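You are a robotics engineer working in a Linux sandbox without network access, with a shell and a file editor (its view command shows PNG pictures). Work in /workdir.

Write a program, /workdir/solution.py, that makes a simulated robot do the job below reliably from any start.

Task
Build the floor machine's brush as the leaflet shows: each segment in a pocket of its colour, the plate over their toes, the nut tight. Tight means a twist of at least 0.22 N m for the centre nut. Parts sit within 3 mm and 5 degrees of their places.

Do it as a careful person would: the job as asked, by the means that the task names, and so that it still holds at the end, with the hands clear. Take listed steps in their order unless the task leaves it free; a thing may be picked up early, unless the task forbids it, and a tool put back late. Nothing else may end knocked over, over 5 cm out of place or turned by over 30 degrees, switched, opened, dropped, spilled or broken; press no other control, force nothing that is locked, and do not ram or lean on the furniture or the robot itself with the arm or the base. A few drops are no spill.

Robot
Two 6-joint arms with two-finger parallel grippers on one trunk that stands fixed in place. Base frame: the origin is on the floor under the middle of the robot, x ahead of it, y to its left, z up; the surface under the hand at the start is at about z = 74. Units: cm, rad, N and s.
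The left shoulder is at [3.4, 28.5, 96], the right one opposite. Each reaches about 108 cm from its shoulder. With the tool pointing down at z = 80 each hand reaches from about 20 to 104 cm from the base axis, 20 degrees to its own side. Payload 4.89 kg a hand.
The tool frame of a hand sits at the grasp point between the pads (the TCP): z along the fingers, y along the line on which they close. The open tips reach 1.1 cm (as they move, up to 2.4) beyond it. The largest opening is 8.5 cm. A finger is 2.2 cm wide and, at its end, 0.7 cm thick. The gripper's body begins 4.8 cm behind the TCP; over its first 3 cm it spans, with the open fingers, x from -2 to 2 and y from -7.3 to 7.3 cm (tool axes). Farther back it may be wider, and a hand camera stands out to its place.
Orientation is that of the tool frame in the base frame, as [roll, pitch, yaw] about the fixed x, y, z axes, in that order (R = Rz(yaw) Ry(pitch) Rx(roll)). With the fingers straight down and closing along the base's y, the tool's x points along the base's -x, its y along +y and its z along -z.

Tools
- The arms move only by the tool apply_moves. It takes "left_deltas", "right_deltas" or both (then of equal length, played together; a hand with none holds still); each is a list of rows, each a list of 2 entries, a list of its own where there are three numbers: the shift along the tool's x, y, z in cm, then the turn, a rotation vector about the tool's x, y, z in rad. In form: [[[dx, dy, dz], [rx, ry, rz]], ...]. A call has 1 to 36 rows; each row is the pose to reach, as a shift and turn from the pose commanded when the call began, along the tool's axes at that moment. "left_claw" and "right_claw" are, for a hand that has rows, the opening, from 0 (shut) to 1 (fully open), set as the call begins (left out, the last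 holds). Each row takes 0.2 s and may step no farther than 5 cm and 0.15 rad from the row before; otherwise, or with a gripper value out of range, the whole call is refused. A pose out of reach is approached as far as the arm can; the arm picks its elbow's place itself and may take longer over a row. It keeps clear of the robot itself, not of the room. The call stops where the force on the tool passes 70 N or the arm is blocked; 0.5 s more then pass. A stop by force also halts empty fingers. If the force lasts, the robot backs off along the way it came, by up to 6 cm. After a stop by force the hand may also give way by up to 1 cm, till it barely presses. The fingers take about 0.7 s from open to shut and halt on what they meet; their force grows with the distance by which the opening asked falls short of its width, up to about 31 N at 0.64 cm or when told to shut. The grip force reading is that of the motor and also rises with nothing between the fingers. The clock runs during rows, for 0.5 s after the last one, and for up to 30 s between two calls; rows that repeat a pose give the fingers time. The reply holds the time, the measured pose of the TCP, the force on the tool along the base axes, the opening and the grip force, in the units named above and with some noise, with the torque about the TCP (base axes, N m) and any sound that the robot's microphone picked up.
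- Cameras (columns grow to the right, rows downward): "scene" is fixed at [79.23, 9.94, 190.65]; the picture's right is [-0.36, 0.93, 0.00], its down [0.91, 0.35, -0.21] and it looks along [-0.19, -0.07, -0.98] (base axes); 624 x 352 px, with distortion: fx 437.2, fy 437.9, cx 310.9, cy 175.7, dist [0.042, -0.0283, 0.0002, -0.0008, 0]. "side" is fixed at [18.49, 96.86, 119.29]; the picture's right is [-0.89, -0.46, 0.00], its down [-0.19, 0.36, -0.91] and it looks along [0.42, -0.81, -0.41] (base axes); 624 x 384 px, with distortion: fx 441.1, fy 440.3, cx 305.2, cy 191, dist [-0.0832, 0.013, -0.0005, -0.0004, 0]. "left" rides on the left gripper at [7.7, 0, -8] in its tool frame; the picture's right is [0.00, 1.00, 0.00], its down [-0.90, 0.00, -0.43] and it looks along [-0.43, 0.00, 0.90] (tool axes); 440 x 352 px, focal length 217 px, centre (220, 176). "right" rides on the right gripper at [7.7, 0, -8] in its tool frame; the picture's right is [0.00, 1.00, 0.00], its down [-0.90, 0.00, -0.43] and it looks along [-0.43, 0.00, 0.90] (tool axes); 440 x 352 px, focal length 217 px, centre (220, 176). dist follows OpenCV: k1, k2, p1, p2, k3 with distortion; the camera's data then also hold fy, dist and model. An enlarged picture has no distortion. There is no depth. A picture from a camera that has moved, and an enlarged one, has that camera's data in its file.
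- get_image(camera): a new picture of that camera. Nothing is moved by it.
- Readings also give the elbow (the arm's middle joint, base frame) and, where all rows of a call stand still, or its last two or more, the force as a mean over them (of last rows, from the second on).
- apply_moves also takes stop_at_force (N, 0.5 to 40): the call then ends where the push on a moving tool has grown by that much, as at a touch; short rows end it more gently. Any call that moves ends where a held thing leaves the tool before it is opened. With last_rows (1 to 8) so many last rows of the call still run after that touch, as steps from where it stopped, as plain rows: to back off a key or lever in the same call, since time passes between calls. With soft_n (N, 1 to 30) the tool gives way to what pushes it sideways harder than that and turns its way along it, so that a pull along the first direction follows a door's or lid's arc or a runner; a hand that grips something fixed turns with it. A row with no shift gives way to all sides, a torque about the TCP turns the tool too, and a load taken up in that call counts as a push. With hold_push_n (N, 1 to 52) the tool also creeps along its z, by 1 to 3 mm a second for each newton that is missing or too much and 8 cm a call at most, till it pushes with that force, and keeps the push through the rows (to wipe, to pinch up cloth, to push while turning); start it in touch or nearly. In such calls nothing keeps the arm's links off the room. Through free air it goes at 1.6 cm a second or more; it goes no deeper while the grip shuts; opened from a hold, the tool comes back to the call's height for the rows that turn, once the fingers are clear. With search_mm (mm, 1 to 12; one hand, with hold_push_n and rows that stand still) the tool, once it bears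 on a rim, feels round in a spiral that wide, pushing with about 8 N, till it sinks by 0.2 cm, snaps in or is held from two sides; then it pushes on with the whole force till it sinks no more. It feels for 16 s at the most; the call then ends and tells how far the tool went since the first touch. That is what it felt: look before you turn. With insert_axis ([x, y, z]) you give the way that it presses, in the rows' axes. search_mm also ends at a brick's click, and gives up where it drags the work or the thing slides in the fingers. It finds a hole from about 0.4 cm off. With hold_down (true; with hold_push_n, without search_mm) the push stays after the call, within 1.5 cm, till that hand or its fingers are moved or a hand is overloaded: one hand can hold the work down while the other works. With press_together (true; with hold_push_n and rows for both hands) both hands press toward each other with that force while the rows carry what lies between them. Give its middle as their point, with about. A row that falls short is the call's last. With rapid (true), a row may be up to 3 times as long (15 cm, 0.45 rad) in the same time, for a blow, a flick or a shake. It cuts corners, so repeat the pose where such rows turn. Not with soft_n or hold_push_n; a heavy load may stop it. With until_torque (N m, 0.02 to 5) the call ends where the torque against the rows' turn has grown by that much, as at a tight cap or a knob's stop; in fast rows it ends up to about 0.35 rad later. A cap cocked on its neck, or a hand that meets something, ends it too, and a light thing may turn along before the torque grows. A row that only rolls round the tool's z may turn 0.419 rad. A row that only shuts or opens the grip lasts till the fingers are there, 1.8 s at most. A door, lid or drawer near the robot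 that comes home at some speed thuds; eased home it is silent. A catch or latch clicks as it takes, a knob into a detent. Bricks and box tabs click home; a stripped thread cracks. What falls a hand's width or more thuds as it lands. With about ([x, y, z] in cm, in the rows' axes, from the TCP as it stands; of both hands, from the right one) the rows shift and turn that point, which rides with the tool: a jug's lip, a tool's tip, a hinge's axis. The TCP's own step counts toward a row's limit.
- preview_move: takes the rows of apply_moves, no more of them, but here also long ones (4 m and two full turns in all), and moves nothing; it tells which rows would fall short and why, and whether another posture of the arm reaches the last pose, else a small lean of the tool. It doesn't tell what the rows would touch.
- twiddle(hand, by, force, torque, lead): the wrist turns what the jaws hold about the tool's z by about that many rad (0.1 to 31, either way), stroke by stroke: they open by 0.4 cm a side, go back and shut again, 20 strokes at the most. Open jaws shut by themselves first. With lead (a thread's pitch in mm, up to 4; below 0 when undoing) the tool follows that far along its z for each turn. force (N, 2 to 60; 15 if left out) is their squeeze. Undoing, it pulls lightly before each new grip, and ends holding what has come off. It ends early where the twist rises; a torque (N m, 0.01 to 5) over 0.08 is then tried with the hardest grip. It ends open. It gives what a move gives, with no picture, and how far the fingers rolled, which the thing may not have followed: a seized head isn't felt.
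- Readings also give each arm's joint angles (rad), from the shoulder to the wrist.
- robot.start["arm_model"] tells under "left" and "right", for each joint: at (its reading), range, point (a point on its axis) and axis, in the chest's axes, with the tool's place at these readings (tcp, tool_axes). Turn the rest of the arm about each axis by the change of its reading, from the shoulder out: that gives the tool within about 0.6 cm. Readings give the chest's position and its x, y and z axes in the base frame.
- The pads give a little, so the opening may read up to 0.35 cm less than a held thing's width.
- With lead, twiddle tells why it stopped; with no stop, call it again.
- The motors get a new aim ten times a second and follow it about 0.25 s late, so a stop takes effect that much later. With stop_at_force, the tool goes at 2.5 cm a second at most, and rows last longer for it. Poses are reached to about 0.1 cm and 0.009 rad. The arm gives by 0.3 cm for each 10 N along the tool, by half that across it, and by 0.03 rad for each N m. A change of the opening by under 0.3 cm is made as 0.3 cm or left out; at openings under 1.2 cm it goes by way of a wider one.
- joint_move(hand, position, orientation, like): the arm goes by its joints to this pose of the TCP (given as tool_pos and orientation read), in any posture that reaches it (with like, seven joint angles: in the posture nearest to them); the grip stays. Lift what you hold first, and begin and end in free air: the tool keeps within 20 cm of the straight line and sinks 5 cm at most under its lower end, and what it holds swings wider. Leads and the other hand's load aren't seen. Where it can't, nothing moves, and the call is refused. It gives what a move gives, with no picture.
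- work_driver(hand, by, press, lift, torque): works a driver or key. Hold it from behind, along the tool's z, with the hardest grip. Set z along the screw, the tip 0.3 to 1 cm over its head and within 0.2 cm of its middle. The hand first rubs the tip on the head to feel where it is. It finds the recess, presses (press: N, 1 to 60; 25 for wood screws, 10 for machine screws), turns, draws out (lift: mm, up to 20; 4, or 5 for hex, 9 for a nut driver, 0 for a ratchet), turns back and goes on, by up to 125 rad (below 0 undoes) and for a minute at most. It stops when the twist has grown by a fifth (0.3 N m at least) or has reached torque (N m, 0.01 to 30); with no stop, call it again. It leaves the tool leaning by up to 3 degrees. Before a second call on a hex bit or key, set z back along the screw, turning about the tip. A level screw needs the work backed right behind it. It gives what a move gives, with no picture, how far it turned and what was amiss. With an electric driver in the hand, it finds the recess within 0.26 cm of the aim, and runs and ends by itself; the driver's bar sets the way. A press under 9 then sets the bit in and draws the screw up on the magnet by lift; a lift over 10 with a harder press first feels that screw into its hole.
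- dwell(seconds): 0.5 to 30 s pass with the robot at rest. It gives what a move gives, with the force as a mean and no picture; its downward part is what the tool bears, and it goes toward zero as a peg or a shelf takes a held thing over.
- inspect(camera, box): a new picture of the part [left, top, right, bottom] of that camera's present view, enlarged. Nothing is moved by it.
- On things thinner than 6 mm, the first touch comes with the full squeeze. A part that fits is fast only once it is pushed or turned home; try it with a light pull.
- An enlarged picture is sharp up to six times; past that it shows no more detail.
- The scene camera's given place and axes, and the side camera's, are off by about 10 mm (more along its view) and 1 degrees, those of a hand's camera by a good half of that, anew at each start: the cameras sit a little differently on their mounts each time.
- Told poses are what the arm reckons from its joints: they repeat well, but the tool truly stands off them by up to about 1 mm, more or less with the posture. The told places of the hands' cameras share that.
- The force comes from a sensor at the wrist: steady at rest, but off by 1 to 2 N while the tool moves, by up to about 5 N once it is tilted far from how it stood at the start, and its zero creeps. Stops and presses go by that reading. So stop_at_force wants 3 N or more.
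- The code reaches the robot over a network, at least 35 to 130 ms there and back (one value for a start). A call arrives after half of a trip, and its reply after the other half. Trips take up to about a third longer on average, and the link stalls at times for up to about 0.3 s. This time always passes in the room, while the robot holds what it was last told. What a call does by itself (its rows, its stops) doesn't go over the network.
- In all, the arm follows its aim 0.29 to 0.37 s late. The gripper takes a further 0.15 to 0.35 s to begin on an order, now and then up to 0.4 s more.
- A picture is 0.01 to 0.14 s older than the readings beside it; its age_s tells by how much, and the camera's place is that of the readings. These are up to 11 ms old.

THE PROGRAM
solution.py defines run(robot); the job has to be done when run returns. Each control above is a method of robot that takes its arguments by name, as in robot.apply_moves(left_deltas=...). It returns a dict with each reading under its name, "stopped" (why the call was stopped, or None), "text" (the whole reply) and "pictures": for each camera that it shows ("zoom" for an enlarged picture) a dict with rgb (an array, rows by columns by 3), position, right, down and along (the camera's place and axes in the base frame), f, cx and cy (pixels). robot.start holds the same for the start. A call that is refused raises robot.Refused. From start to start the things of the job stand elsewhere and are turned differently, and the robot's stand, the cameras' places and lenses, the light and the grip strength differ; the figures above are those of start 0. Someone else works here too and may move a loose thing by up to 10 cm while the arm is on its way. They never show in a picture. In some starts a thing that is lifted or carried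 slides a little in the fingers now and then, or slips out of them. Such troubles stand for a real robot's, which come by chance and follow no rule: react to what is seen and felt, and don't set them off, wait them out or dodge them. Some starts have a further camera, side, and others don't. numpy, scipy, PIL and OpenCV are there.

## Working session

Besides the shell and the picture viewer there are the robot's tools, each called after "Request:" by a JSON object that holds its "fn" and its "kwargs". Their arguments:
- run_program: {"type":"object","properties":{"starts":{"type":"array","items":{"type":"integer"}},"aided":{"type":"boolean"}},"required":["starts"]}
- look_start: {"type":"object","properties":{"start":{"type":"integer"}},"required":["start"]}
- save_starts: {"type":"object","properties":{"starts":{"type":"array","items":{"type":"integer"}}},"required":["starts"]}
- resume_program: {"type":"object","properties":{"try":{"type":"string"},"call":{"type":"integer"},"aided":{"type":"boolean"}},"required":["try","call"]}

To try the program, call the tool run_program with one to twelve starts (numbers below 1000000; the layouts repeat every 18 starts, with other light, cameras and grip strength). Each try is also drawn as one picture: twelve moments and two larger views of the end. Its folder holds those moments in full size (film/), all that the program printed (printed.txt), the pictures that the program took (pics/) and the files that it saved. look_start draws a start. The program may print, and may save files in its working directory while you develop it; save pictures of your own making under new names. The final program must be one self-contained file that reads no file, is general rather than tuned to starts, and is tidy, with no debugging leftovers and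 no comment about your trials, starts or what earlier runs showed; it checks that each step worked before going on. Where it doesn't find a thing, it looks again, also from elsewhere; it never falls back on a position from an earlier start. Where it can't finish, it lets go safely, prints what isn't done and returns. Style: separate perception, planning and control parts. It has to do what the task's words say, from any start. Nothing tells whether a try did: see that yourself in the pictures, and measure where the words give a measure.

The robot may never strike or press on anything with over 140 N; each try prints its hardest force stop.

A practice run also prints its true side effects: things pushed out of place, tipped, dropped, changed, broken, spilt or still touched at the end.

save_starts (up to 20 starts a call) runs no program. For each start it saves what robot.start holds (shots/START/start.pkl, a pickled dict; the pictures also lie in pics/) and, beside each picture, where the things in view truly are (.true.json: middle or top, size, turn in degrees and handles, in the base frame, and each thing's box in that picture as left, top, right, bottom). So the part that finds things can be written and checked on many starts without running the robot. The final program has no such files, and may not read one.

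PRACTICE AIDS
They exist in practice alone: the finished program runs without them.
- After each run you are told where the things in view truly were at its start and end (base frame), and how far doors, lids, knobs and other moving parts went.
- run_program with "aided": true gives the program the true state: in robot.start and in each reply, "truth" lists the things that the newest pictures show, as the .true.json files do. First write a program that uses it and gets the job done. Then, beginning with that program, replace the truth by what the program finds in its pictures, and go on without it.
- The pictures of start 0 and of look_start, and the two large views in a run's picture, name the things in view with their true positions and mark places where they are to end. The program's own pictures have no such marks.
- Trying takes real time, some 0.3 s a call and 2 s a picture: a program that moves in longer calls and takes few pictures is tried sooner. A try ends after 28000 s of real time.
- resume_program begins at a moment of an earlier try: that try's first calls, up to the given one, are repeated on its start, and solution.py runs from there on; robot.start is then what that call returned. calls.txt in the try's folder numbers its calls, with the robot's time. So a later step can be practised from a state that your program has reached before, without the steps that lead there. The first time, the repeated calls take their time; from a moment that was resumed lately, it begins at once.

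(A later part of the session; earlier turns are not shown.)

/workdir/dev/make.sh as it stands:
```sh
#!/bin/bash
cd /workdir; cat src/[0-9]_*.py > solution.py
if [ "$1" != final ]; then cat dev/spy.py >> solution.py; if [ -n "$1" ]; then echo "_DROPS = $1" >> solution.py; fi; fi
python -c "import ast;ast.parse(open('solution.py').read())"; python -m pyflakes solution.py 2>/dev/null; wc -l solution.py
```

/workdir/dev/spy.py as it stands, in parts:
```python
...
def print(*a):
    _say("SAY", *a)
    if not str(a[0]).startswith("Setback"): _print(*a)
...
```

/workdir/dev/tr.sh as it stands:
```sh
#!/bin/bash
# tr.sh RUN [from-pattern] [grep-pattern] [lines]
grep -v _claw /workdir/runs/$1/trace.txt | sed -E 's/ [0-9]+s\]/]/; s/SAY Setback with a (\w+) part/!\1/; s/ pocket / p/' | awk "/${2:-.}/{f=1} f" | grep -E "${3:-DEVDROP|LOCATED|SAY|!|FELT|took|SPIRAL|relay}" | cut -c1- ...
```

```bash
cd /workdir && for s in 5006 52 53 54 55 57; do echo "== $s"; W=150 dev/tr.sh 021_start$s . 'DRAG|LOCATED|SAY|!|took|SPIRAL|relay' 40; done
```

```text
== 5006
[84] PICK red (99.97,26.80,76.61,y-113,t0) left p0 relay w 3.0 lean 13 0 up 108.8
[89] took True 3.04
[112] SPIRAL
[120] SPIRAL
[123] !red: it would not go into its pocket
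[125] !red: it has slid in the fingers
[188] !blue: it slipped out of the fingers
[198] LOCATED ('blue', '(81.54,-38.12,75.52,y28,t93)', 1.2, ([81.5, -38.1, 75.4], 28.0, 93))
[200] PICK blue (81.54,-38.12,75.52,y28,t93) right p1 relay w 7.4 lean 41 52 up 117.1
[205] took True 7.36
[222] LOCATED ('blue', '(79.46,-36.24,76.71,y27,t4)', 1.14, ([79.5, -36.4, 76.5], 27.0, 0))
[240] PICK blue (101.32,-35.89,76.61,y82,t0) right p1 relay w 3.0 lean 13 0 up 108.4
[245] took True 3.04
[263] !blue: it has slid in the fingers
[280] !blue: it has slid in the fingers
[299] SPIRAL
[334] !nut: it has slid in the fingers
[335] !nut: it slipped out of the fingers
[350] LOCATED ('nut', '(67.37,-57.45,74.82,y99,t1)', 1.5, ([67.4, -57.5, 74.8], -159.0, 0))
[377] SAY The brush is built.
== 52
[60] !red: it has slid in the fingers
[76] !red: it has slid in the fingers
[100] PICK red (79.80,42.13,76.55,y-179,t0) left p6 relay w 7.4 lean 30 30 up 110.4
[105] took True 7.36
[122] LOCATED ('red', '(74.58,44.86,76.71,y179,t3)', 1.06, ([74.5, 44.9, 76.5], 179.0, 0))
[140] DRAG red (71.40,-35.74,76.55,y-179,t0) ('right', 32, array([-2.8,  1.1,  0. ]))
[156] LOCATED ('red', '(68.55,-34.37,76.73,y-177,t1)', 1.05, ([68.5, -34.5, 76.5], -177.0, 0))
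[164] !red: it slipped out of the fingers
[174] LOCATED ('red', '(68.95,-33.68,76.69,y-162,t6)', 1.08, ([68.9, -34.0, 76.5], -162.0, 0))
[198] !blue: it slipped out of the fingers
[208] LOCATED ('blue', '(81.26,-36.56,75.52,y77,t89)', 1.19, ([81.3, -36.7, 75.4], 77.0, 93))
[210] PICK blue (81.26,-36.56,75.52,y77,t89) right p1 relay w 7.4 lean 36 52 up 116.1
[215] took True 7.36
[232] LOCATED ('blue', '(82.41,-38.79,76.65,y-12,t2)', 1.09, ([82.4, -39.0, 76.5], -12.0, 0))
[240] !blue: it slipped out of the fingers
[250] LOCATED ('blue', '(82.28,-38.87,76.63,y-8,t1)', 1.11, ([82.3, -39.0, 76.5], -8.0, 0))
[286] PICK blue (56.38,46.95,76.55,y-169,t0) left p3 relay w 7.4 lean 30 30 up 110.6
[291] took True 7.36
[295] !blue: it slipped out of the fingers
[305] LOCATED ('blue', '(55.73,47.62,75.40,y168,t92)', 1.19, ([55.6, 47.6, 75.4], 169.0, 93))
[307] PICK blue (55.73,47.62,75.40,y168,t92) left p3 relay w 7.4 lean 47 45 up 116.4
[312] took True 7.36
[313] !blue: it has slid in the fingers
[314] !blue: it slipped out of the fingers
[324] LOCATED ('blue', '(57.58,52.70,76.81,y166,t5)', 1.08, ([57.5, 52.8, 76.5], 166.0, 0))
[342] DRAG blue (75.17,34.34,76.55,y165,t0) ('left', 32, array([-2.8,  1.1,  0. ]))
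[356] LOCATED ('blue', '(72.11,35.72,76.70,y162,t8)', 0.98, ([71.9, 35.4, 76.5], 163.0, 0))
[374] DRAG plate (90.60,28.87,74.80,y0,t0) ('left', 32, array([-1.1,  2.8,  0. ]))
[389] LOCATED ('plate', '(89.27,31.55,74.81,y-135,t1)', 1.24, ([89.2, 31.5, 74.8], -103.0, 0))
[411] PICK nut (57.32,-44.47,74.80,y0,t0) right pNone relay w 3.7 lean 0 0 up 106.1
[416] took True 3.6
[436] LOCATED ('nut', '(56.06,-44.96,74.77,y147,t1)', 1.43, ([56.0, -45.1, 74.8], 161.0, 0))
[463] SAY The brush is built.
== 53
[46] SPIRAL
[69] PICK red (71.04,41.00,76.54,y-175,t0) left p0 relay w 7.4 lean 30 30 up 110.4
[71] !red: it is not where it was
[81] LOCATED ('red', '(61.93,42.72,76.74,y-178,t5)', 1.07, ([61.8, 42.9, 76.5], -178.0, 0))
[91] !red: it slipped out of the fingers
[101] LOCATED ('red', '(61.73,34.74,76.85,y151,t7)', 1.07, ([61.7, 35.0, 76.5], 151.0, 0))
[117] SPIRAL
[122] DRAG red (59.74,-25.66,76.54,y73,t0) ('right', 32, array([-2.5, -1.7,  0. ]))
[139] LOCATED ('red', '(57.22,-27.36,76.66,y75,t6)', 1.06, ([57.2, -27.4, 76.5], 74.0, 0))
[187] SPIRAL
[193] PICK blue (73.46,-44.46,76.54,y77,t0) right p7 relay w 7.4 lean 0 0 up 106.1
[198] took True 7.36
[215] LOCATED ('blue', '(79.87,-42.60,76.66,y78,t4)', 1.1, ([79.9, -42.7, 76.5], 77.0, 0))
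[226] !blue: it slipped out of the fingers
[236] LOCATED ('blue', '(78.57,-40.03,76.74,y90,t2)', 1.09, ([78.7, -40.1, 76.5], 89.0, 0))
[247] !blue: it slipped out of the fingers
[257] LOCATED ('blue', '(69.24,-24.29,76.72,y149,t3)', 1.09, ([69.4, -24.3, 76.5], 149.0, 0))
[267] !blue: it slipped out of the fingers
[277] LOCATED ('blue', '(64.32,-22.28,76.75,y89,t3)', 1.11, ([64.4, -22.3, 76.5], 89.0, 0))
[297] DRAG blue (65.13,-41.03,76.54,y-40,t0) ('right', 32, array([-2.5, -1.7,  0. ]))
[312] LOCATED ('blue', '(62.27,-42.56,76.67,y-40,t4)', 1.04, ([62.5, -42.6, 76.5], -40.0, 0))
[325] !blue: it has slid in the fingers
[333] DRAG blue (64.54,-41.61,76.51,y-40,t0) ('right', 32, array([-2.5, -1.7,  0. ]))
[349] LOCATED ('blue', '(62.18,-43.09,76.71,y-40,t4)', 1.03, ([62.4, -43.1, 76.5], -41.0, 0))
[363] SPIRAL
[368] DRAG plate (82.76,23.28,74.79,y0,t0) ('left', 32, array([-1.1,  2.8,  0. ]))
[384] LOCATED ('plate', '(82.04,24.66,74.87,y161,t2)', 1.2, ([82.0, 24.7, 74.8], -88.0, 0))
[406] PICK nut (79.60,-17.37,74.79,y0,t0) right pNone relay w 3.7 lean 0 0 up 107.2
[411] took True 3.52
[431] LOCATED ('nut', '(77.05,-17.95,74.76,y-14,t2)', 1.39, ([77.1, -18.1, 74.8], -23.0, 0))
[459] SAY The brush is built.
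== 54
[60] !red: it slipped out of the fingers
[70] LOCATED ('red', '(51.94,2.23,78.65,y169,t1)', 1.18, ([51.9, 2.2, 78.7], 169.0, 0))
[74] PICK red (51.94,2.23,78.65,y169,t1) left p0 relay w 7.4 lean 1 0 up 108.0
[79] took True 7.36
[96] LOCATED ('red', '(56.71,-20.92,76.69,y169,t5)', 1.08, ([56.6, -21.0, 76.5], 169.0, 0))
[109] !red: it has slid in the fingers
[130] SPIRAL
[135] PICK red (50.97,-11.20,76.56,y-169,t0) right p4 relay w 7.4 lean 30 30 up 111.9
[140] took True 7.36
[157] LOCATED ('red', '(50.64,-15.08,76.73,y-169,t3)', 1.07, ([50.6, -15.0, 76.5], -168.0, 0))
[175] DRAG red (75.55,47.89,76.56,y-81,t0) ('left', 32, array([0.6, 2.9, 0. ]))
[191] LOCATED ('red', '(76.12,50.92,76.68,y-82,t5)', 1.12, ([76.0, 50.9, 76.5], -81.0, 0))
[202] !red: it has slid in the fingers
[248] !blue: it slipped out of the fingers
[258] LOCATED ('blue', '(73.57,29.48,76.65,y-106,t5)', 1.07, ([73.5, 29.5, 76.5], -106.0, 0))
[277] PICK blue (76.91,-30.88,76.56,y-114,t0) right p7 relay w 7.4 lean 30 30 up 112.4
[283] took True 7.36
[301] LOCATED ('blue', '(74.06,-32.35,76.71,y-114,t5)', 1.09, ([74.2, -32.5, 76.5], -113.0, 0))
[314] !blue: it has slid in the fingers
[338] DRAG blue (68.05,-43.24,76.56,y119,t0) ('right', 32, array([-1.1, -2.8,  0. ]))
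[353] LOCATED ('blue', '(66.62,-45.51,76.74,y119,t3)', 1.06, ([66.7, -45.5, 76.5], 119.0, 0))
[369] SPIRAL
[377] SPIRAL
[380] !blue: it would not go into its pocket
[405] DRAG plate (58.81,53.13,74.81,y0,t0) ('left', 32, array([-2.8,  1.1,  0. ]))
[422] LOCATED ('plate', '(56.09,54.42,74.79,y136,t1)', 1.24, ([56.1, 54.4, 74.8], 55.0, 0))
[437] SPIRAL
[447] PICK nut (66.37,-16.63,74.81,y0,t0) right pNone relay w 3.7 lean 30 30 up 111.7
[452] took True 3.76
[472] LOCATED ('nut', '(64.99,-17.90,74.80,y8,t2)', 1.38, ([65.0, -17.9, 74.8], -37.0, 0))
[502] SAY The brush is built.
== 55
[67] PICK red (53.50,-30.48,76.53,y-143,t0) right p6 relay w 7.4 lean 30 30 up 111.0
[72] took True 7.37
[89] LOCATED ('red', '(53.40,-29.46,76.71,y-143,t8)', 1.08, ([53.7, -29.7, 76.5], -143.0, 0))
[107] DRAG red (47.20,18.64,76.53,y77,t0) ('left', 32, array([-2.5,  1.7,  0. ]))
[123] LOCATED None
[132] LOCATED ('red', '(55.04,23.01,76.87,y67,t5)', 1.01, ([55.4, 22.9, 76.5], 66.0, 0))
[160] !blue: it has slid in the fingers
[201] PICK blue (71.84,-42.26,76.53,y11,t0) right p5 relay w 7.4 lean 30 30 up 110.4
[207] took True 7.37
[224] LOCATED ('blue', '(70.33,-41.89,76.76,y13,t5)', 1.1, ([70.5, -42.0, 76.5], 13.0, 0))
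[235] !blue: it has slid in the fingers
[262] DRAG blue (74.05,21.25,76.53,y-178,t0) ('left', 32, array([-2.9,  0.6,  0. ]))
[278] LOCATED ('blue', '(71.13,21.96,76.56,y180,t2)', 1.11, ([71.2, 21.9, 76.5], 179.0, 0))
[292] SPIRAL
[297] !blue: it has slid in the fingers
[298] !blue: it has slid in the fingers
[313] !blue: it has slid in the fingers
[336] DRAG plate (88.14,18.90,74.78,y0,t0) ('left', 32, array([-0.6,  2.9,  0. ]))
[351] LOCATED ('plate', '(87.52,21.09,74.72,y-124,t1)', 1.23, ([87.6, 21.1, 74.8], 19.0, 0))
[366] SPIRAL
[375] PICK nut (66.84,-31.26,74.78,y0,t0) right pNone relay w 3.7 lean 30 30 up 110.9
[380] took True 3.8
[400] LOCATED ('nut', '(68.02,-32.86,74.81,y82,t2)', 1.38, ([68.1, -32.9, 74.8], 94.0, 0))
[429] SAY The brush is built.
== 57
[43] !red: it slipped out of the fingers
[54] LOCATED ('red', '(75.25,-15.37,77.29,y144,t81)', 1.19, ([75.1, -15.4, 77.3], 145.0, 82))
[55] PICK red (75.25,-15.37,77.29,y144,t81) right p0 relay w 7.4 lean 43 38 up 115.4
[60] took True 7.39
[78] LOCATED ('red', '(70.30,14.70,76.73,y9,t4)', 1.12, ([70.3, 14.7, 76.5], 9.0, 0))
[80] !red: it is not where it was
[90] LOCATED ('red', '(93.32,-39.85,76.72,y20,t4)', 1.09, ([93.3, -40.1, 76.5], 20.0, 0))
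[123] PICK red (57.65,11.21,76.59,y-24,t0) left p4 relay w 7.4 lean 0 0 up 107.5
[128] took True 7.35
[145] LOCATED ('red', '(55.55,12.31,76.66,y-21,t2)', 1.09, ([55.4, 12.2, 76.5], -22.0, 0))
[164] DRAG red (64.04,-28.16,76.59,y171,t0) ('right', 32, array([1.7, 2.5, 0. ]))
[181] LOCATED ('red', '(65.27,-26.87,76.77,y170,t3)', 1.08, ([65.2, -26.9, 76.5], 170.0, 0))
[234] PICK blue (51.61,24.32,76.59,y48,t0) left p3 relay w 7.4 lean 30 30 up 111.3
[239] took True 7.35
[256] LOCATED ('blue', '(52.47,23.59,76.59,y48,t3)', 1.14, ([52.4, 23.5, 76.5], 48.0, 0))
[275] DRAG blue (76.24,-61.42,76.59,y41,t0) ('right', 32, array([-3.,  0.,  0.]))
[291] LOCATED ('blue', '(72.94,-61.04,76.71,y40,t4)', 1.06, ([73.1, -61.3, 76.5], 40.0, 0))
[305] SPIRAL
[310] DRAG plate (82.60,25.61,74.84,y0,t0) ('left', 32, array([0., 3., 0.]))
[326] LOCATED ('plate', '(82.43,26.35,74.84,y-124,t1)', 1.2, ([82.3, 26.3, 74.8], -150.0, 0))
[328] DRAG plate (82.44,26.33,74.84,y-124,t0) ('left', 32, array([0., 3., 0.]))
[344] LOCATED ('plate', '(82.45,26.89,74.84,y-45,t1)', 1.21, ([82.3, 26.8, 74.8], -150.0, 0))
[346] DRAG plate (82.45,26.87,74.84,y-45,t0) ('left', 32, array([0., 3., 0.]))
[362] LOCATED ('plate', '(82.52,27.32,74.81,y52,t1)', 1.2, ([82.4, 27.3, 74.8], -150.0, 0))
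[385] PICK nut (56.38,-42.30,74.84,y0,t0) right pNone relay w 3.7 lean 30 30 up 110.4
[390] took True 3.8
[410] LOCATED ('nut', '(55.97,-42.13,74.75,y102,t1)', 1.5, ([55.9, -42.2, 74.8], 50.0, 0))
[437] SAY The brush is built.
```

```bash
cd /workdir && grep -v _claw runs/021_start5006/trace.txt | awk -F'[][ ]' '$2>=98 && $2<=146' | cut -c1-190; echo; grep -v _claw runs/021_start54/trace.txt | awk -F'[][ ]' '$2>=356 && $2<=400' | cut -c1-190
```

```text
[98 200s] disc True (77.24,0.40,75.46,2.2) ([77.1, 0.4, 76.5], -88.0, 0)
[98 200s] checked [0.85, 0.5, 0.57, 'A0.0', 'A0.0']
[98 200s] PICK red (95.21,27.56,76.58,y-111,t0) left pocket 0  w 3.0 lean 0 0 up 3.1
[101 207s] seen [('red', '(95.18,27.62,74.06,-110.7)', 1.67, ([95.1, 27.5, 76.5], -111.0, 0))]
[109 228s] held [17  1] 0.98 (79.63,0.57,85.75,2.1) ([79.5, 0.5, 88.0], 2.0, 1)
[109 228s] disc True (77.22,0.43,75.46,2.1) ([77.1, 0.4, 76.5], -88.0, 0)
[112 236s]    apply_moves {'stop_at_force': 7} [86.22, 0.66, 79.58] w 2.99 stopped in row 6 (left hand): force 
[112 236s] SPIRAL
[113 254s]    apply_moves {'hold_push_n': 9, 'search_mm': 3} [86.41, 0.8, 78.93] w 2.99  
[114 256s]    apply_moves {'stop_at_force': 12} [86.44, 0.8, 78.93] w 2.99 stopped in row 7 (left hand): force 
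[114 256s] home 0.23 [0.29 0.09 0.23]
[117 260s] held [15 -1] 0.98 (79.59,0.54,85.77,1.9) ([79.5, 0.5, 88.0], 2.0, 1)
[117 260s] disc True (77.50,0.47,75.46,2.3) ([77.4, 0.4, 76.5], -88.0, 0)
[120 269s]    apply_moves {'stop_at_force': 7} [86.49, 0.74, 79.61] w 2.99 stopped in row 7 (left hand): force 
[120 269s] SPIRAL
[121 271s]    apply_moves {'hold_push_n': 9, 'search_mm': 3} [86.41, 0.81, 78.95] w 2.99 stopped in row 11 (left hand): it sank and bears again, or is held from two sides; the commanded pose
[122 273s]    apply_moves {'stop_at_force': 12} [86.41, 0.81, 78.95] w 2.99 stopped in row 7 (left hand): force 
[122 273s] home 0.25 [-0.03  0.03  0.25]
[123 275s] SAY Setback with a red part: it would not go into its pocket
[123 275s] spot (94.44,27.21,74.03,-20.7)
[125 285s] SAY Setback with a red part: it has slid in the fingers
[125 285s] spot (94.44,27.21,74.03,-20.7)
[128 296s]    apply_moves {'stop_at_force': 4} [95.01, 26.94, 78.0] w 2.6 stopped in row 9 (left hand): force 
[132 303s] disc True (77.53,0.40,75.46,2.4) ([77.4, 0.4, 76.5], -88.0, 0)
[132 303s] checked [0.63, 0.66, 0.65, 'A0.0', 'A0.0']
[132 303s] PICK red (94.44,27.21,76.58,y-21,t0) left pocket 0  w 3.0 lean 7 7 up 3.1
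[135 310s] seen [('red', '(94.60,27.16,74.06,-21.2)', 1.64, ([94.5, 27.1, 76.5], -21.0, 0))]
[142 324s] held [-5  0] 0.99 (90.48,1.59,86.74,2.8) ([90.2, 1.7, 89.2], 3.0, 7)
[142 324s] disc True (77.41,0.47,75.46,2.3) ([77.4, 0.4, 76.5], -88.0, 0)
[145 334s]    apply_moves {'stop_at_force': 7} [86.31, 0.77, 78.83] w 2.99 stopped in row 13 (left hand): force 
[145 334s] home 0.02 [-0.   -0.01  0.02]

[358 852s] seen [('blue', '(66.75,-45.50,74.01,118.9)', 1.68, ([66.7, -45.5, 76.5], 119.0, 0))]
[366 872s] held [6 1] 0.84 (56.75,6.09,85.72,-41.9) ([56.7, 6.1, 88.0], -42.0, 1)
[366 872s] disc True (54.94,7.73,75.41,3.1) ([54.9, 7.7, 76.5], 3.0, 0)
[369 882s]    apply_moves {'stop_at_force': 7} [61.68, 1.64, 78.92] w 3.0 stopped in row 11 (right hand): force 
[369 882s] SPIRAL
[370 899s]    apply_moves {'hold_push_n': 9, 'search_mm': 3} [61.79, 1.83, 78.88] w 3.0  
[371 901s]    apply_moves {'stop_at_force': 12} [61.82, 1.84, 78.89] w 3.0 stopped in row 6 (right hand): force 
[371 901s] home 0.21 [-0.07  0.22  0.21]
[374 904s] held [5 1] 0.84 (56.79,6.14,85.65,-41.9) ([56.7, 6.1, 88.0], -42.0, 0)
[374 904s] disc True (55.03,7.87,75.41,3.1) ([55.0, 7.9, 76.5], 3.0, 0)
[377 915s]    apply_moves {'stop_at_force': 7} [61.78, 1.8, 78.9] w 3.0 stopped in row 11 (right hand): force 
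[377 915s] SPIRAL
[378 932s]    apply_moves {'hold_push_n': 9, 'search_mm': 3} [61.94, 2.01, 78.89] w 3.0  
[379 934s]    apply_moves {'stop_at_force': 12} [61.97, 2.01, 78.9] w 3.0 stopped in row 6 (right hand): force 
[379 934s] home 0.21 [-0.02  0.3   0.21]
[380 936s] SAY Setback with a blue part: it would not go into its pocket
[380 936s] spot (68.29,-45.53,73.98,118.9)
[384 953s]    apply_moves {'stop_at_force': 4} [68.02, -44.97, 77.48] w 3.0 stopped in row 12 (right hand): force 
[388 961s] disc True (55.18,8.03,75.41,3.1) ([55.2, 8.0, 76.5], 3.0, 0)
[388 961s] checked [0.75, 0.86, 0.61, 0.66, 'A0.0', 0.74, 0.78, 0.39, 'A0.0']
[388 961s] PICK blue (68.29,-45.53,76.53,y119,t0) right pocket 7  w 3.0 lean 0 0 up 0.3
[390 965s] seen [('blue', '(68.26,-45.35,74.01,119.1)', 1.65, ([68.2, -45.3, 76.5], 119.0, 0))]
[398 985s] held [ 5 -2] 1.0 (56.92,6.38,85.61,-41.7) ([56.9, 6.3, 88.1], -42.0, 0)
[398 985s] disc True (55.20,8.09,75.41,3.0) ([55.2, 8.0, 76.5], 3.0, 0)
```

```bash
cd /workdir && dev/make.sh final && awk 'length>120{print FILENAME": "FNR": "length}' solution.py; grep -c "_say\|truth\|open(" solution.py; md5sum solution.py
```

```text
1990 solution.py
0
68ba2a31f04102104b668f7721f2b461  solution.py
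```

Request:
{"fn": "run_program", "kwargs": {"starts": [6000,6001,6002,6003,6004,6005,6006,6007,6008,6009,6010,6011], "aided": false}}

```text
start 6000: the program ran to its end; ended at 703 s after 236 calls; force stops 0; side effects: none; picture: runs/022_start6000/film.png
truly, at the start (base frame, cm): brush disc middle [56.5, -11.7, 76.5], turned -80.0 degrees; brush segment middle [40.4, 19.9, 76.5], turned -87.0 degrees; brush segment middle [58.3, 24.6, 76.5], turned -15.0 degrees; brush segment middle [74.1, -57.5, 76.5], turned 162.0 degrees; brush segment middle [57.1, 14.1, 76.5], turned -156.0 degrees; brush segment middle [47.3, -35.4, 76.5], turned -113.0 degrees; brush segment middle [55.7, -43.1, 76.5], turned 81.0 degrees; brush segment middle [73.6, 35.2, 76.5], turned -45.0 degrees; brush segment middle [75.1, -38.8, 76.5], turned 74.0 degrees; clamp plate middle [72.3, 12.9, 74.8], turned 90.0 degrees; centre nut middle [68.3, -43.7, 74.8], turned 68.0 degrees; brush leaflet middle [88.4, -9.0, 87.3], turned -90.0 degrees
truly, at the end (base frame, cm): brush disc middle [56.6, -11.7, 76.5], turned -80.0 degrees; brush segment middle [58.0, -20.0, 78.0], turned -80.0 degrees; brush segment middle [51.7, -18.7, 78.0], turned -125.0 degrees; brush segment middle [55.2, -3.3, 78.0], turned 100.0 degrees; brush segment middle [61.5, -4.8, 78.0], turned 55.0 degrees; brush segment middle [48.2, -13.1, 78.0], turned -170.0 degrees; brush segment middle [49.7, -6.8, 78.0], turned 145.0 degrees; brush segment middle [64.9, -10.3, 78.0], turned 10.0 degrees; brush segment middle [63.5, -16.6, 78.0], turned -35.0 degrees; clamp plate middle [56.6, -11.8, 77.0], turned 90.0 degrees; centre nut middle [56.6, -11.7, 78.6], turned 40.0 degrees
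Setback with a red part: it slipped out of the fingers
The brush is built.

start 6001: the program ran to its end; ended at 717 s after 232 calls; force stops 0; side effects: none; picture: runs/022_start6001/film.png
truly, at the start (base frame, cm): brush disc middle [75.5, -9.0, 76.5], turned -90.0 degrees; brush segment middle [64.0, 12.5, 76.5], turned 131.0 degrees; brush segment middle [77.5, 20.7, 76.5], turned 123.0 degrees; brush segment middle [78.1, -38.4, 76.5], turned -21.0 degrees; brush segment middle [74.8, 11.3, 76.5], turned -157.0 degrees; brush segment middle [75.0, -29.3, 76.5], turned -142.0 degrees; brush segment middle [88.9, -53.1, 76.5], turned -93.0 degrees; brush segment middle [77.8, 35.0, 76.5], turned -44.0 degrees; brush segment middle [69.3, -47.9, 76.5], turned 65.0 degrees; clamp plate middle [92.9, 21.7, 74.8], turned -132.0 degrees; centre nut middle [87.6, -35.4, 74.8], turned 161.0 degrees
truly, at the end (base frame, cm): brush disc middle [75.3, -8.9, 76.5], turned -90.0 degrees; brush segment middle [66.8, -8.9, 78.0], turned 180.0 degrees; brush segment middle [81.3, -2.9, 78.0], turned 45.0 degrees; brush segment middle [83.8, -8.9, 78.0], turned 0.0 degrees; brush segment middle [69.3, -2.9, 78.0], turned 135.0 degrees; brush segment middle [75.3, -17.4, 78.0], turned -90.0 degrees; brush segment middle [69.3, -14.9, 78.0], turned -135.0 degrees; brush segment middle [75.3, -0.4, 78.0], turned 90.0 degrees; brush segment middle [81.4, -14.9, 78.0], turned -45.0 degrees; clamp plate middle [75.3, -9.0, 77.0], turned -132.0 degrees; centre nut middle [75.3, -8.9, 78.6], turned 108.0 degrees
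Setback with a red part: it has slid in the fingers
The brush is built.

start 6002: the program ran to its end; ended at 721 s after 239 calls; force stops 0; side effects: none; picture: runs/022_start6002/film.png
truly, at the start (base frame, cm): brush disc middle [59.3, 8.3, 76.5], turned -83.0 degrees; brush segment middle [48.2, 28.8, 76.5], turned -16.0 degrees; brush segment middle [50.2, 42.5, 76.5], turned -155.0 degrees; brush segment middle [45.0, -18.8, 76.5], turned -8.0 degrees; brush segment middle [48.2, 51.8, 76.5], turned -33.0 degrees; brush segment middle [70.5, -13.3, 76.5], turned 139.0 degrees; brush segment middle [68.4, -42.4, 76.5], turned 57.0 degrees; brush segment middle [61.0, 56.8, 76.5], turned 22.0 degrees; brush segment middle [62.5, -29.6, 76.5], turned 98.0 degrees; clamp plate middle [74.5, 39.9, 74.8], turned 90.0 degrees; centre nut middle [84.2, -22.7, 74.8], turned -91.0 degrees; brush leaflet middle [87.3, 11.5, 87.3], turned -88.0 degrees
truly, at the end (base frame, cm): brush disc middle [59.6, 8.3, 76.5], turned -84.0 degrees; brush segment middle [51.2, 7.4, 78.0], turned -174.0 degrees; brush segment middle [64.9, 14.9, 78.0], turned 51.0 degrees; brush segment middle [60.5, -0.1, 78.0], turned -84.0 degrees; brush segment middle [54.3, 1.6, 78.0], turned -129.0 degrees; brush segment middle [58.7, 16.8, 78.0], turned 96.0 degrees; brush segment middle [53.0, 13.7, 78.0], turned 141.0 degrees; brush segment middle [68.1, 9.2, 78.0], turned 6.0 degrees; brush segment middle [66.3, 3.0, 78.0], turned -39.0 degrees; clamp plate middle [59.6, 8.3, 77.0], turned 91.0 degrees; centre nut middle [59.6, 8.3, 78.6], turned -106.0 degrees
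Setback with a blue part: it is not where it was
The brush is built.

start 6003: the program ran to its end; ended at 942 s after 326 calls; force stops 0; side effects: none; picture: runs/022_start6003/film.png
truly, at the start (base frame, cm): brush disc middle [50.9, -7.0, 76.5], turned 0.0 degrees; brush segment middle [71.6, 7.2, 76.5], turned 1.0 degrees; brush segment middle [75.5, 33.7, 76.5], turned -90.0 degrees; brush segment middle [64.5, -37.0, 76.5], turned -66.0 degrees; brush segment middle [55.6, 17.9, 76.5], turned 149.0 degrees; brush segment middle [71.1, -17.1, 76.5], turned 169.0 degrees; brush segment middle [57.2, -46.1, 76.5], turned -7.0 degrees; brush segment middle [67.5, 41.3, 76.5], turned 15.0 degrees; brush segment middle [84.1, -32.0, 76.5], turned 21.0 degrees; clamp plate middle [71.9, 20.1, 74.8], turned -2.0 degrees; centre nut middle [50.3, -31.3, 74.8], turned 35.0 degrees; brush leaflet middle [88.4, -4.0, 87.3], turned -90.0 degrees
truly, at the end (base frame, cm): brush disc middle [51.1, -6.8, 76.5], turned -1.0 degrees; brush segment middle [51.3, 1.7, 78.0], turned 89.0 degrees; brush segment middle [57.2, -0.9, 78.0], turned 44.0 degrees; brush segment middle [51.0, -15.3, 78.0], turned -91.0 degrees; brush segment middle [45.0, -12.8, 78.0], turned -136.0 degrees; brush segment middle [42.6, -6.6, 78.0], turned 179.0 degrees; brush segment middle [57.0, -12.9, 78.0], turned -46.0 degrees; brush segment middle [59.6, -7.0, 78.0], turned -1.0 degrees; brush segment middle [45.2, -0.7, 78.0], turned 134.0 degrees; clamp plate middle [51.1, -6.9, 77.0], turned -2.0 degrees; centre nut middle [51.1, -6.8, 78.6], turned -45.0 degrees
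truly, parts that move: light switch rocker turns from -7 (shut) to 7 (open) degrees: 7 at the start, 7 to 7 on the way, 7 at the end
Setback with a red part: it slipped out of the fingers
Setback with a red part: it has slid in the fingers
Setback with a red part: it slipped out of the fingers
Setback with a red part: it is not where it was
Setback with a blue part: it has slid in the fingers
Setback with a blue part: it would not go into its pocket
The brush is built.

start 6004: the program ran to its end; ended at 684 s after 219 calls; force stops 0; side effects: none; picture: runs/022_start6004/film.png
truly, at the start (base frame, cm): brush disc middle [70.9, 7.0, 76.5], turned 82.0 degrees; brush segment middle [75.6, 43.3, 76.5], turned 100.0 degrees; brush segment middle [53.0, 38.5, 76.5], turned -68.0 degrees; brush segment middle [89.8, -38.1, 76.5], turned -89.0 degrees; brush segment middle [77.5, 32.3, 76.5], turned 80.0 degrees; brush segment middle [66.2, -36.1, 76.5], turned -158.0 degrees; brush segment middle [76.3, -20.7, 76.5], turned -61.0 degrees; brush segment middle [69.2, 44.7, 76.5], turned 92.0 degrees; brush segment middle [99.0, -24.9, 76.5], turned -109.0 degrees; clamp plate middle [96.8, 40.2, 74.8], turned 116.0 degrees; centre nut middle [88.5, -13.5, 74.8], turned 61.0 degrees
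truly, at the end (base frame, cm): brush disc middle [71.2, 7.2, 76.5], turned 82.0 degrees; brush segment middle [70.0, -1.2, 78.0], turned -99.0 degrees; brush segment middle [64.4, 2.1, 78.0], turned -143.0 degrees; brush segment middle [72.5, 15.6, 78.0], turned 82.0 degrees; brush segment middle [78.0, 12.3, 78.0], turned 37.0 degrees; brush segment middle [62.7, 8.4, 78.0], turned 172.0 degrees; brush segment middle [76.3, 0.4, 78.0], turned -54.0 degrees; brush segment middle [79.6, 5.9, 78.0], turned -8.0 degrees; brush segment middle [66.1, 14.1, 78.0], turned 127.0 degrees; clamp plate middle [71.2, 7.2, 77.0], turned 117.0 degrees; centre nut middle [71.2, 7.2, 78.6], turned 2.0 degrees
truly, parts that move: light switch rocker turns from -7 (shut) to 7 (open) degrees: 7 at the start, 7 to 7 on the way, 7 at the end
The brush is built.

start 6005: the program ran to its end; ended at 829 s after 284 calls; force stops 0; side effects: none; picture: runs/022_start6005/film.png
truly, at the start (base frame, cm): brush disc middle [64.7, -22.5, 76.5], turned -92.0 degrees; brush segment middle [66.8, 0.1, 76.5], turned 135.0 degrees; brush segment middle [62.8, 20.9, 76.5], turned 64.0 degrees; brush segment middle [63.8, -60.3, 76.5], turned 40.0 degrees; brush segment middle [71.3, 40.7, 76.5], turned 19.0 degrees; brush segment middle [78.0, -44.8, 76.5], turned -43.0 degrees; brush segment middle [66.3, -51.9, 76.5], turned -8.0 degrees; brush segment middle [70.1, 26.7, 76.5], turned -94.0 degrees; brush segment middle [66.2, -42.9, 76.5], turned -25.0 degrees; clamp plate middle [80.7, 19.7, 74.8], turned 147.0 degrees; centre nut middle [51.1, -48.4, 74.8], turned 172.0 degrees
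truly, at the end (base frame, cm): brush disc middle [64.5, -22.5, 76.5], turned -92.0 degrees; brush segment middle [64.9, -14.0, 78.0], turned 88.0 degrees; brush segment middle [58.8, -16.3, 78.0], turned 132.0 degrees; brush segment middle [64.2, -31.0, 78.0], turned -92.0 degrees; brush segment middle [58.3, -28.2, 77.9], turned -137.0 degrees; brush segment middle [73.0, -22.8, 78.0], turned -3.0 degrees; brush segment middle [70.3, -28.7, 78.0], turned -48.0 degrees; brush segment middle [56.1, -22.2, 77.9], turned 178.0 degrees; brush segment middle [70.8, -16.8, 78.0], turned 43.0 degrees; clamp plate middle [64.5, -22.6, 77.0], turned 147.0 degrees; centre nut middle [64.5, -22.5, 78.6], turned 75.0 degrees
truly, parts that move: light switch rocker turns from -7 (shut) to 7 (open) degrees: 7 at the start, 7 to 7 on the way, 7 at the end
Setback with a red part: it is not where it was
Setback with a blue part: it has slid in the fingers
Setback with a blue part: it has slid in the fingers
Setback with a blue part: it has slid in the fingers
Setback with a blue part: it has slid in the fingers
The brush is built.

start 6006: the program ran to its end; ended at 823 s after 297 calls; force stops 0; side effects: none; picture: runs/022_start6006/film.png
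truly, at the start (base frame, cm): brush disc middle [61.0, 2.9, 76.5], turned -118.0 degrees; brush segment middle [65.8, 28.2, 76.5], turned 18.0 degrees; brush segment middle [66.2, 38.6, 76.5], turned 141.0 degrees; brush segment middle [43.0, -29.9, 76.5], turned -127.0 degrees; brush segment middle [49.1, 32.8, 76.5], turned -83.0 degrees; brush segment middle [78.1, -27.8, 76.5], turned 164.0 degrees; brush segment middle [56.6, -33.7, 76.5], turned -119.0 degrees; brush segment middle [73.0, 47.6, 76.5], turned 179.0 degrees; brush segment middle [66.3, -42.5, 76.5], turned 120.0 degrees; clamp plate middle [81.7, 36.3, 74.8], turned 133.0 degrees; centre nut middle [88.4, -25.3, 74.8], turned 27.0 degrees; brush leaflet middle [91.4, 4.6, 87.3], turned -91.0 degrees
truly, at the end (base frame, cm): brush disc middle [61.0, 2.9, 76.5], turned -118.0 degrees; brush segment middle [68.5, -1.1, 78.0], turned -28.0 degrees; brush segment middle [63.4, -5.2, 78.0], turned -73.0 degrees; brush segment middle [57.0, -4.6, 78.0], turned -119.0 degrees; brush segment middle [58.6, 11.0, 78.0], turned 107.0 degrees; brush segment middle [53.5, 6.9, 78.0], turned 152.0 degrees; brush segment middle [69.1, 5.4, 78.0], turned 17.0 degrees; brush segment middle [65.0, 10.4, 78.0], turned 62.0 degrees; brush segment middle [52.8, 0.4, 78.0], turned -163.0 degrees; clamp plate middle [60.9, 2.9, 77.0], turned 133.0 degrees; centre nut middle [61.0, 2.9, 78.6], turned -20.0 degrees
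Setback with a red part: it has slid in the fingers
Setback with a red part: it has slid in the fingers
Setback with a blue part: it slipped out of the fingers
Setback with a blue part: it has slid in the fingers
Setback with a blue part: it has slid in the fingers
The brush is built.

start 6007: the program ran to its end; ended at 649 s after 219 calls; force stops 0; side effects: none; picture: runs/022_start6007/film.png
truly, at the start (base frame, cm): brush disc middle [63.2, -1.6, 76.5], turned -177.0 degrees; brush segment middle [71.0, 23.3, 76.5], turned 169.0 degrees; brush segment middle [69.6, 50.6, 76.5], turned -56.0 degrees; brush segment middle [57.8, -43.1, 76.5], turned -89.0 degrees; brush segment middle [47.7, 21.2, 76.5], turned -92.0 degrees; brush segment middle [68.0, -24.3, 76.5], turned 115.0 degrees; brush segment middle [94.3, -35.7, 76.5], turned -69.0 degrees; brush segment middle [82.9, 42.6, 76.5], turned -15.0 degrees; brush segment middle [84.5, -34.5, 76.5], turned 132.0 degrees; clamp plate middle [83.5, 26.0, 74.8], turned -90.0 degrees; centre nut middle [88.2, -24.7, 74.8], turned 50.0 degrees
truly, at the end (base frame, cm): brush disc middle [63.2, -1.7, 76.5], turned -177.0 degrees; brush segment middle [71.7, -1.3, 78.0], turned 3.0 degrees; brush segment middle [57.4, -8.0, 78.0], turned -132.0 degrees; brush segment middle [63.5, -10.2, 78.0], turned -88.0 degrees; brush segment middle [69.4, -7.4, 78.0], turned -42.0 degrees; brush segment middle [54.7, -2.0, 78.0], turned -177.0 degrees; brush segment middle [56.9, 4.1, 78.0], turned 137.0 degrees; brush segment middle [62.8, 6.9, 78.0], turned 92.0 degrees; brush segment middle [68.9, 4.6, 78.0], turned 48.0 degrees; clamp plate middle [63.2, -1.7, 77.0], turned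 -86.0 degrees; centre nut middle [63.2, -1.7, 78.6], turned -13.0 degrees
truly, parts that move: light switch rocker turns from -7 (shut) to 7 (open) degrees: 7 at the start, 7 to 7 on the way, 7 at the end
The brush is built.

start 6008: the program ran to its end; ended at 869 s after 300 calls; force stops 0; side effects: none; picture: runs/022_start6008/film.png
truly, at the start (base frame, cm): brush disc middle [61.5, 3.7, 76.5], turned 84.0 degrees; brush segment middle [68.9, 22.9, 76.5], turned -4.0 degrees; brush segment middle [87.7, 39.1, 76.5], turned -132.0 degrees; brush segment middle [64.8, -19.9, 76.5], turned -96.0 degrees; brush segment middle [58.3, 31.4, 76.5], turned 0.0 degrees; brush segment middle [46.8, -32.1, 76.5], turned 62.0 degrees; brush segment middle [74.9, -39.4, 76.5], turned 104.0 degrees; brush segment middle [68.1, 47.4, 76.5], turned 77.0 degrees; brush segment middle [79.0, -23.6, 76.5], turned 38.0 degrees; clamp plate middle [83.5, 26.0, 74.8], turned -90.0 degrees; centre nut middle [82.3, -39.8, 74.8], turned -110.0 degrees
truly, at the end (base frame, cm): brush disc middle [61.6, 4.0, 76.5], turned 84.0 degrees; brush segment middle [70.1, 3.1, 78.0], turned -6.0 degrees; brush segment middle [67.0, -2.5, 78.0], turned -51.0 degrees; brush segment middle [62.5, 12.4, 78.0], turned 84.0 degrees; brush segment middle [55.0, -1.4, 78.0], turned -141.0 degrees; brush segment middle [60.8, -4.4, 78.0], turned -96.0 degrees; brush segment middle [56.3, 10.6, 78.0], turned 129.0 degrees; brush segment middle [53.2, 4.9, 78.0], turned 174.0 degrees; brush segment middle [68.2, 9.4, 78.0], turned 39.0 degrees; clamp plate middle [61.5, 4.0, 77.0], turned -113.0 degrees; centre nut middle [61.6, 4.0, 78.6], turned -56.0 degrees
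Setback with a nut part: it slipped out of the fingers
The brush is built.

start 6009: the program ran to its end; ended at 699 s after 225 calls; force stops 0; side effects: none; picture: runs/022_start6009/film.png
truly, at the start (base frame, cm): brush disc middle [47.7, -2.3, 76.5], turned -3.0 degrees; brush segment middle [71.5, 36.9, 76.5], turned 9.0 degrees; brush segment middle [50.2, 37.6, 76.5], turned -171.0 degrees; brush segment middle [58.7, -31.8, 76.5], turned 6.0 degrees; brush segment middle [50.3, 21.6, 76.5], turned -140.0 degrees; brush segment middle [48.1, -29.0, 76.5], turned 124.0 degrees; brush segment middle [69.6, -44.0, 76.5], turned 37.0 degrees; brush segment middle [61.1, 44.9, 76.5], turned -8.0 degrees; brush segment middle [84.1, -28.7, 76.5], turned 45.0 degrees; clamp plate middle [71.9, 24.7, 74.8], turned -89.0 degrees; centre nut middle [71.5, -13.6, 74.8], turned -142.0 degrees; brush leaflet middle [88.4, 1.0, 87.3], turned -90.0 degrees
truly, at the end (base frame, cm): brush disc middle [48.0, -2.7, 76.5], turned -5.0 degrees; brush segment middle [39.6, -2.0, 78.0], turned 175.0 degrees; brush segment middle [42.6, 3.8, 78.0], turned 130.0 degrees; brush segment middle [48.8, 5.7, 78.0], turned 85.0 degrees; brush segment middle [53.5, -9.3, 78.0], turned -50.0 degrees; brush segment middle [47.3, -11.2, 78.0], turned -95.0 degrees; brush segment middle [41.5, -8.2, 78.0], turned -140.0 degrees; brush segment middle [56.5, -3.5, 78.0], turned -5.0 degrees; brush segment middle [54.5, 2.6, 78.0], turned 40.0 degrees; clamp plate middle [48.0, -2.8, 77.0], turned -87.0 degrees; centre nut middle [48.0, -2.7, 78.6], turned 166.0 degrees
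The brush is built.

start 6010: the program ran to its end; ended at 662 s after 219 calls; force stops 0; side effects: none; picture: runs/022_start6010/film.png
truly, at the start (base frame, cm): brush disc middle [61.7, -12.2, 76.5], turned -67.0 degrees; brush segment middle [79.3, 41.9, 76.5], turned 179.0 degrees; brush segment middle [56.2, 46.8, 76.5], turned -170.0 degrees; brush segment middle [71.2, -35.7, 76.5], turned -177.0 degrees; brush segment middle [74.8, 34.2, 76.5], turned 163.0 degrees; brush segment middle [80.3, -49.1, 76.5], turned 28.0 degrees; brush segment middle [68.1, -59.1, 76.5], turned -138.0 degrees; brush segment middle [73.8, 20.8, 76.5], turned -165.0 degrees; brush segment middle [83.0, -38.4, 76.5], turned 34.0 degrees; clamp plate middle [90.2, 28.8, 74.8], turned -103.0 degrees; centre nut middle [57.3, -44.6, 74.8], turned 163.0 degrees
truly, at the end (base frame, cm): brush disc middle [61.6, -12.3, 76.5], turned -67.0 degrees; brush segment middle [58.2, -4.4, 78.0], turned 114.0 degrees; brush segment middle [64.7, -4.4, 78.0], turned 68.0 degrees; brush segment middle [53.8, -15.7, 78.0], turned -157.0 degrees; brush segment middle [53.7, -9.2, 78.0], turned 158.0 degrees; brush segment middle [64.9, -20.1, 78.0], turned -67.0 degrees; brush segment middle [69.5, -15.4, 78.0], turned -22.0 degrees; brush segment middle [69.4, -8.9, 78.0], turned 23.0 degrees; brush segment middle [58.5, -20.2, 78.0], turned -112.0 degrees; clamp plate middle [61.5, -12.3, 77.0], turned -81.0 degrees; centre nut middle [61.6, -12.3, 78.6], turned 136.0 degrees
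truly, parts that move: light switch rocker turns from -7 (shut) to 7 (open) degrees: 7 at the start, 7 to 7 on the way, 7 at the end
The brush is built.

start 6011: the program ran to its end; ended at 768 s after 264 calls; force stops 0; side effects: none; picture: runs/022_start6011/film.png
truly, at the start (base frame, cm): brush disc middle [57.9, -2.5, 76.5], turned 94.0 degrees; brush segment middle [70.7, 40.9, 76.5], turned -176.0 degrees; brush segment middle [82.5, 42.1, 76.5], turned -99.0 degrees; brush segment middle [59.6, -25.8, 76.5], turned 74.0 degrees; brush segment middle [80.4, 10.0, 76.5], turned 126.0 degrees; brush segment middle [81.3, -44.1, 76.5], turned -125.0 degrees; brush segment middle [73.4, -44.6, 76.5], turned 77.0 degrees; brush segment middle [54.6, 27.9, 76.5], turned 139.0 degrees; brush segment middle [65.0, -41.1, 76.5], turned -40.0 degrees; clamp plate middle [82.5, 23.4, 74.8], turned -89.0 degrees; centre nut middle [79.5, -17.5, 74.8], turned -21.0 degrees
truly, at the end (base frame, cm): brush disc middle [58.0, -2.3, 76.5], turned 93.0 degrees; brush segment middle [66.4, -1.8, 78.0], turned 3.0 degrees; brush segment middle [64.3, -8.0, 78.0], turned -42.0 degrees; brush segment middle [49.5, -2.8, 78.0], turned -177.0 degrees; brush segment middle [63.6, 4.0, 78.0], turned 48.0 degrees; brush segment middle [58.4, -10.8, 78.0], turned -87.0 degrees; brush segment middle [52.3, -8.7, 78.0], turned -132.0 degrees; brush segment middle [57.5, 6.1, 78.0], turned 93.0 degrees; brush segment middle [51.7, 3.3, 78.0], turned 138.0 degrees; clamp plate middle [58.0, -2.4, 77.0], turned -86.0 degrees; centre nut middle [58.0, -2.3, 78.6], turned -47.0 degrees
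Setback with a blue part: the fingers missed it
Setback with a blue part: it slipped out of the fingers
The brush is built.
```

```bash
cd /workdir && cat runs/022_start6003/printed.txt | head -5 | cut -c1-200; cat > dev/t_end.py <<'E'
import cv2,glob,sys,numpy as np
tiles=[]
for d in sorted(glob.glob(f'runs/{sys.argv[1]}_start*')):
    fs=sorted(glob.glob(d+'/film/*.png')); a,b=cv2.imread(fs[0]),cv2.imread(fs[-1])
    def sat(im):
        f=np.log(im.astype(np.float32)+8); return ((f[...,2]-f[...,1]>0.6)|(f[...,0]-f[...,2]>0.6)).astype(np.float32)
    m=cv2.blur(sat(b)*(1-cv2.dilate(sat(a),np.ones((3,3)))),(91,91)); m=cv2.GaussianBlur(m,(0,0),12)
    y,x=np.unravel_index(m.argmax(),m.shape); r=70
    def crop(im):
        p=cv2.copyMakeBorder(im,r,r,r,r,cv2.BORDER_CONSTANT)[y:y+2*r,x:x+2*r].astype(np.float32)
        return cv2.resize(np.uint8(np.clip(p*125/np.median(p[...,1]),0,255)),(230,230),interpolation=cv2.INTER_CUBIC)
    t=np.hstack([crop(a),crop(b)]); cv2.putText(t,d.split('start')[1],(3,16),0,0.55,(0,255,255),2); tiles.append(np.pad(t,((2,2),(4,4),(0,0))))
while len(tiles)%3: tiles.append(tiles[0]*0)
cv2.imwrite('view/ends.png',np.vstack([np.hstack(tiles[i:i+3]) for i in range(0,len(tiles),3)])); print(a.shape)
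E
python dev/t_end.py 022; grep -h twiddle runs/022_start6003/calls.txt
```

```text
Setback with a red part: it slipped out of the fingers
Setback with a red part: it has slid in the fingers
Setback with a red part: it slipped out of the fingers
Setback with a red part: it is not where it was
Setback with a blue part: it has slid in the fingers
(400, 640, 3)
311 796.4 s twiddle
313 866.5 s twiddle
315 902.8 s twiddle
317 917.4 s twiddle
```

View /workdir/view/ends.png

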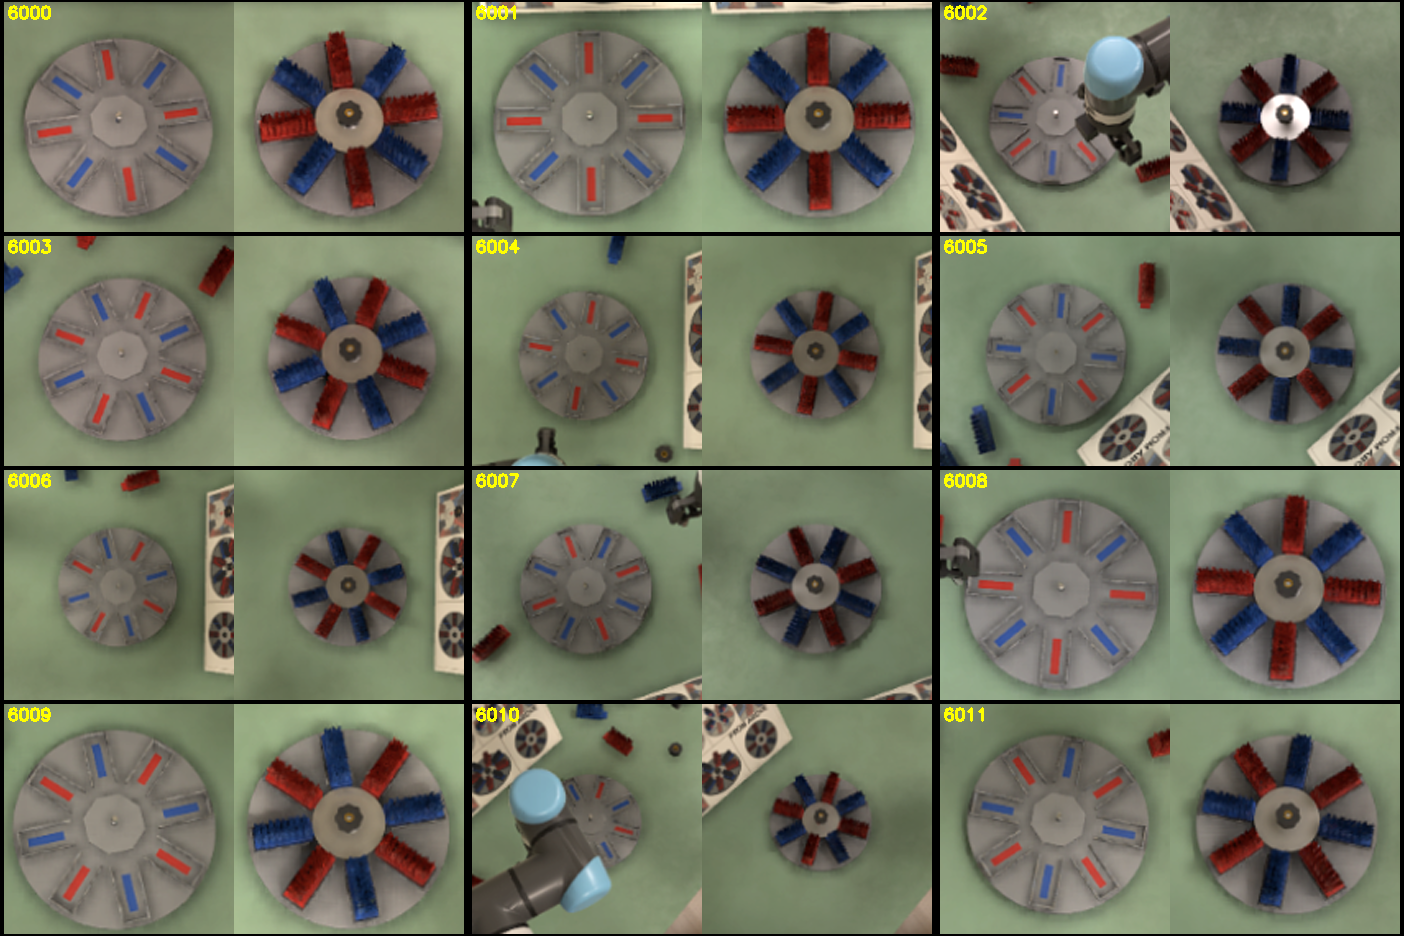

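```bash
cd /workdir && cp solution.py dev/solution_022_clean.py && python - <<'E'
import pickle,glob
for f in sorted(glob.glob('runs/021_*/log.pkl'))[:2]:
    L=pickle.load(open(f,'rb'))['log']
    for name,k,rep,_ in L:
        if name=='twiddle': print(f[5:18],k['by'],k['torque'],rep.get('fingers rolled'),'|',rep['stopped'])
    print([l for l in [x for x in L if x[0]=='twiddle'][-1][2]['text'].split('\n') if 'twist' in l or 'torque' in l][:3])
E
dev/make.sh
```

```text
021_start5006 20 0.32 16.581 | None
021_start5006 20 0.32 15.708 | None
021_start5006 20 0.32 5.568 | the twist at the wrist rose to the torque asked for
021_start5006 20 0.32 0.0 | the twist at the wrist rose to the torque asked for
['stopped: the twist at the wrist rose to the torque asked for']
021_start52/l 20 0.32 17.453 | None
021_start52/l 20 0.32 15.708 | None
021_start52/l 20 0.32 5.096 | the twist at the wrist rose to the torque asked for
021_start52/l 20 0.32 0.0 | the twist at the wrist rose to the torque asked for
['stopped: the twist at the wrist rose to the torque asked for']
2093 solution.py
```

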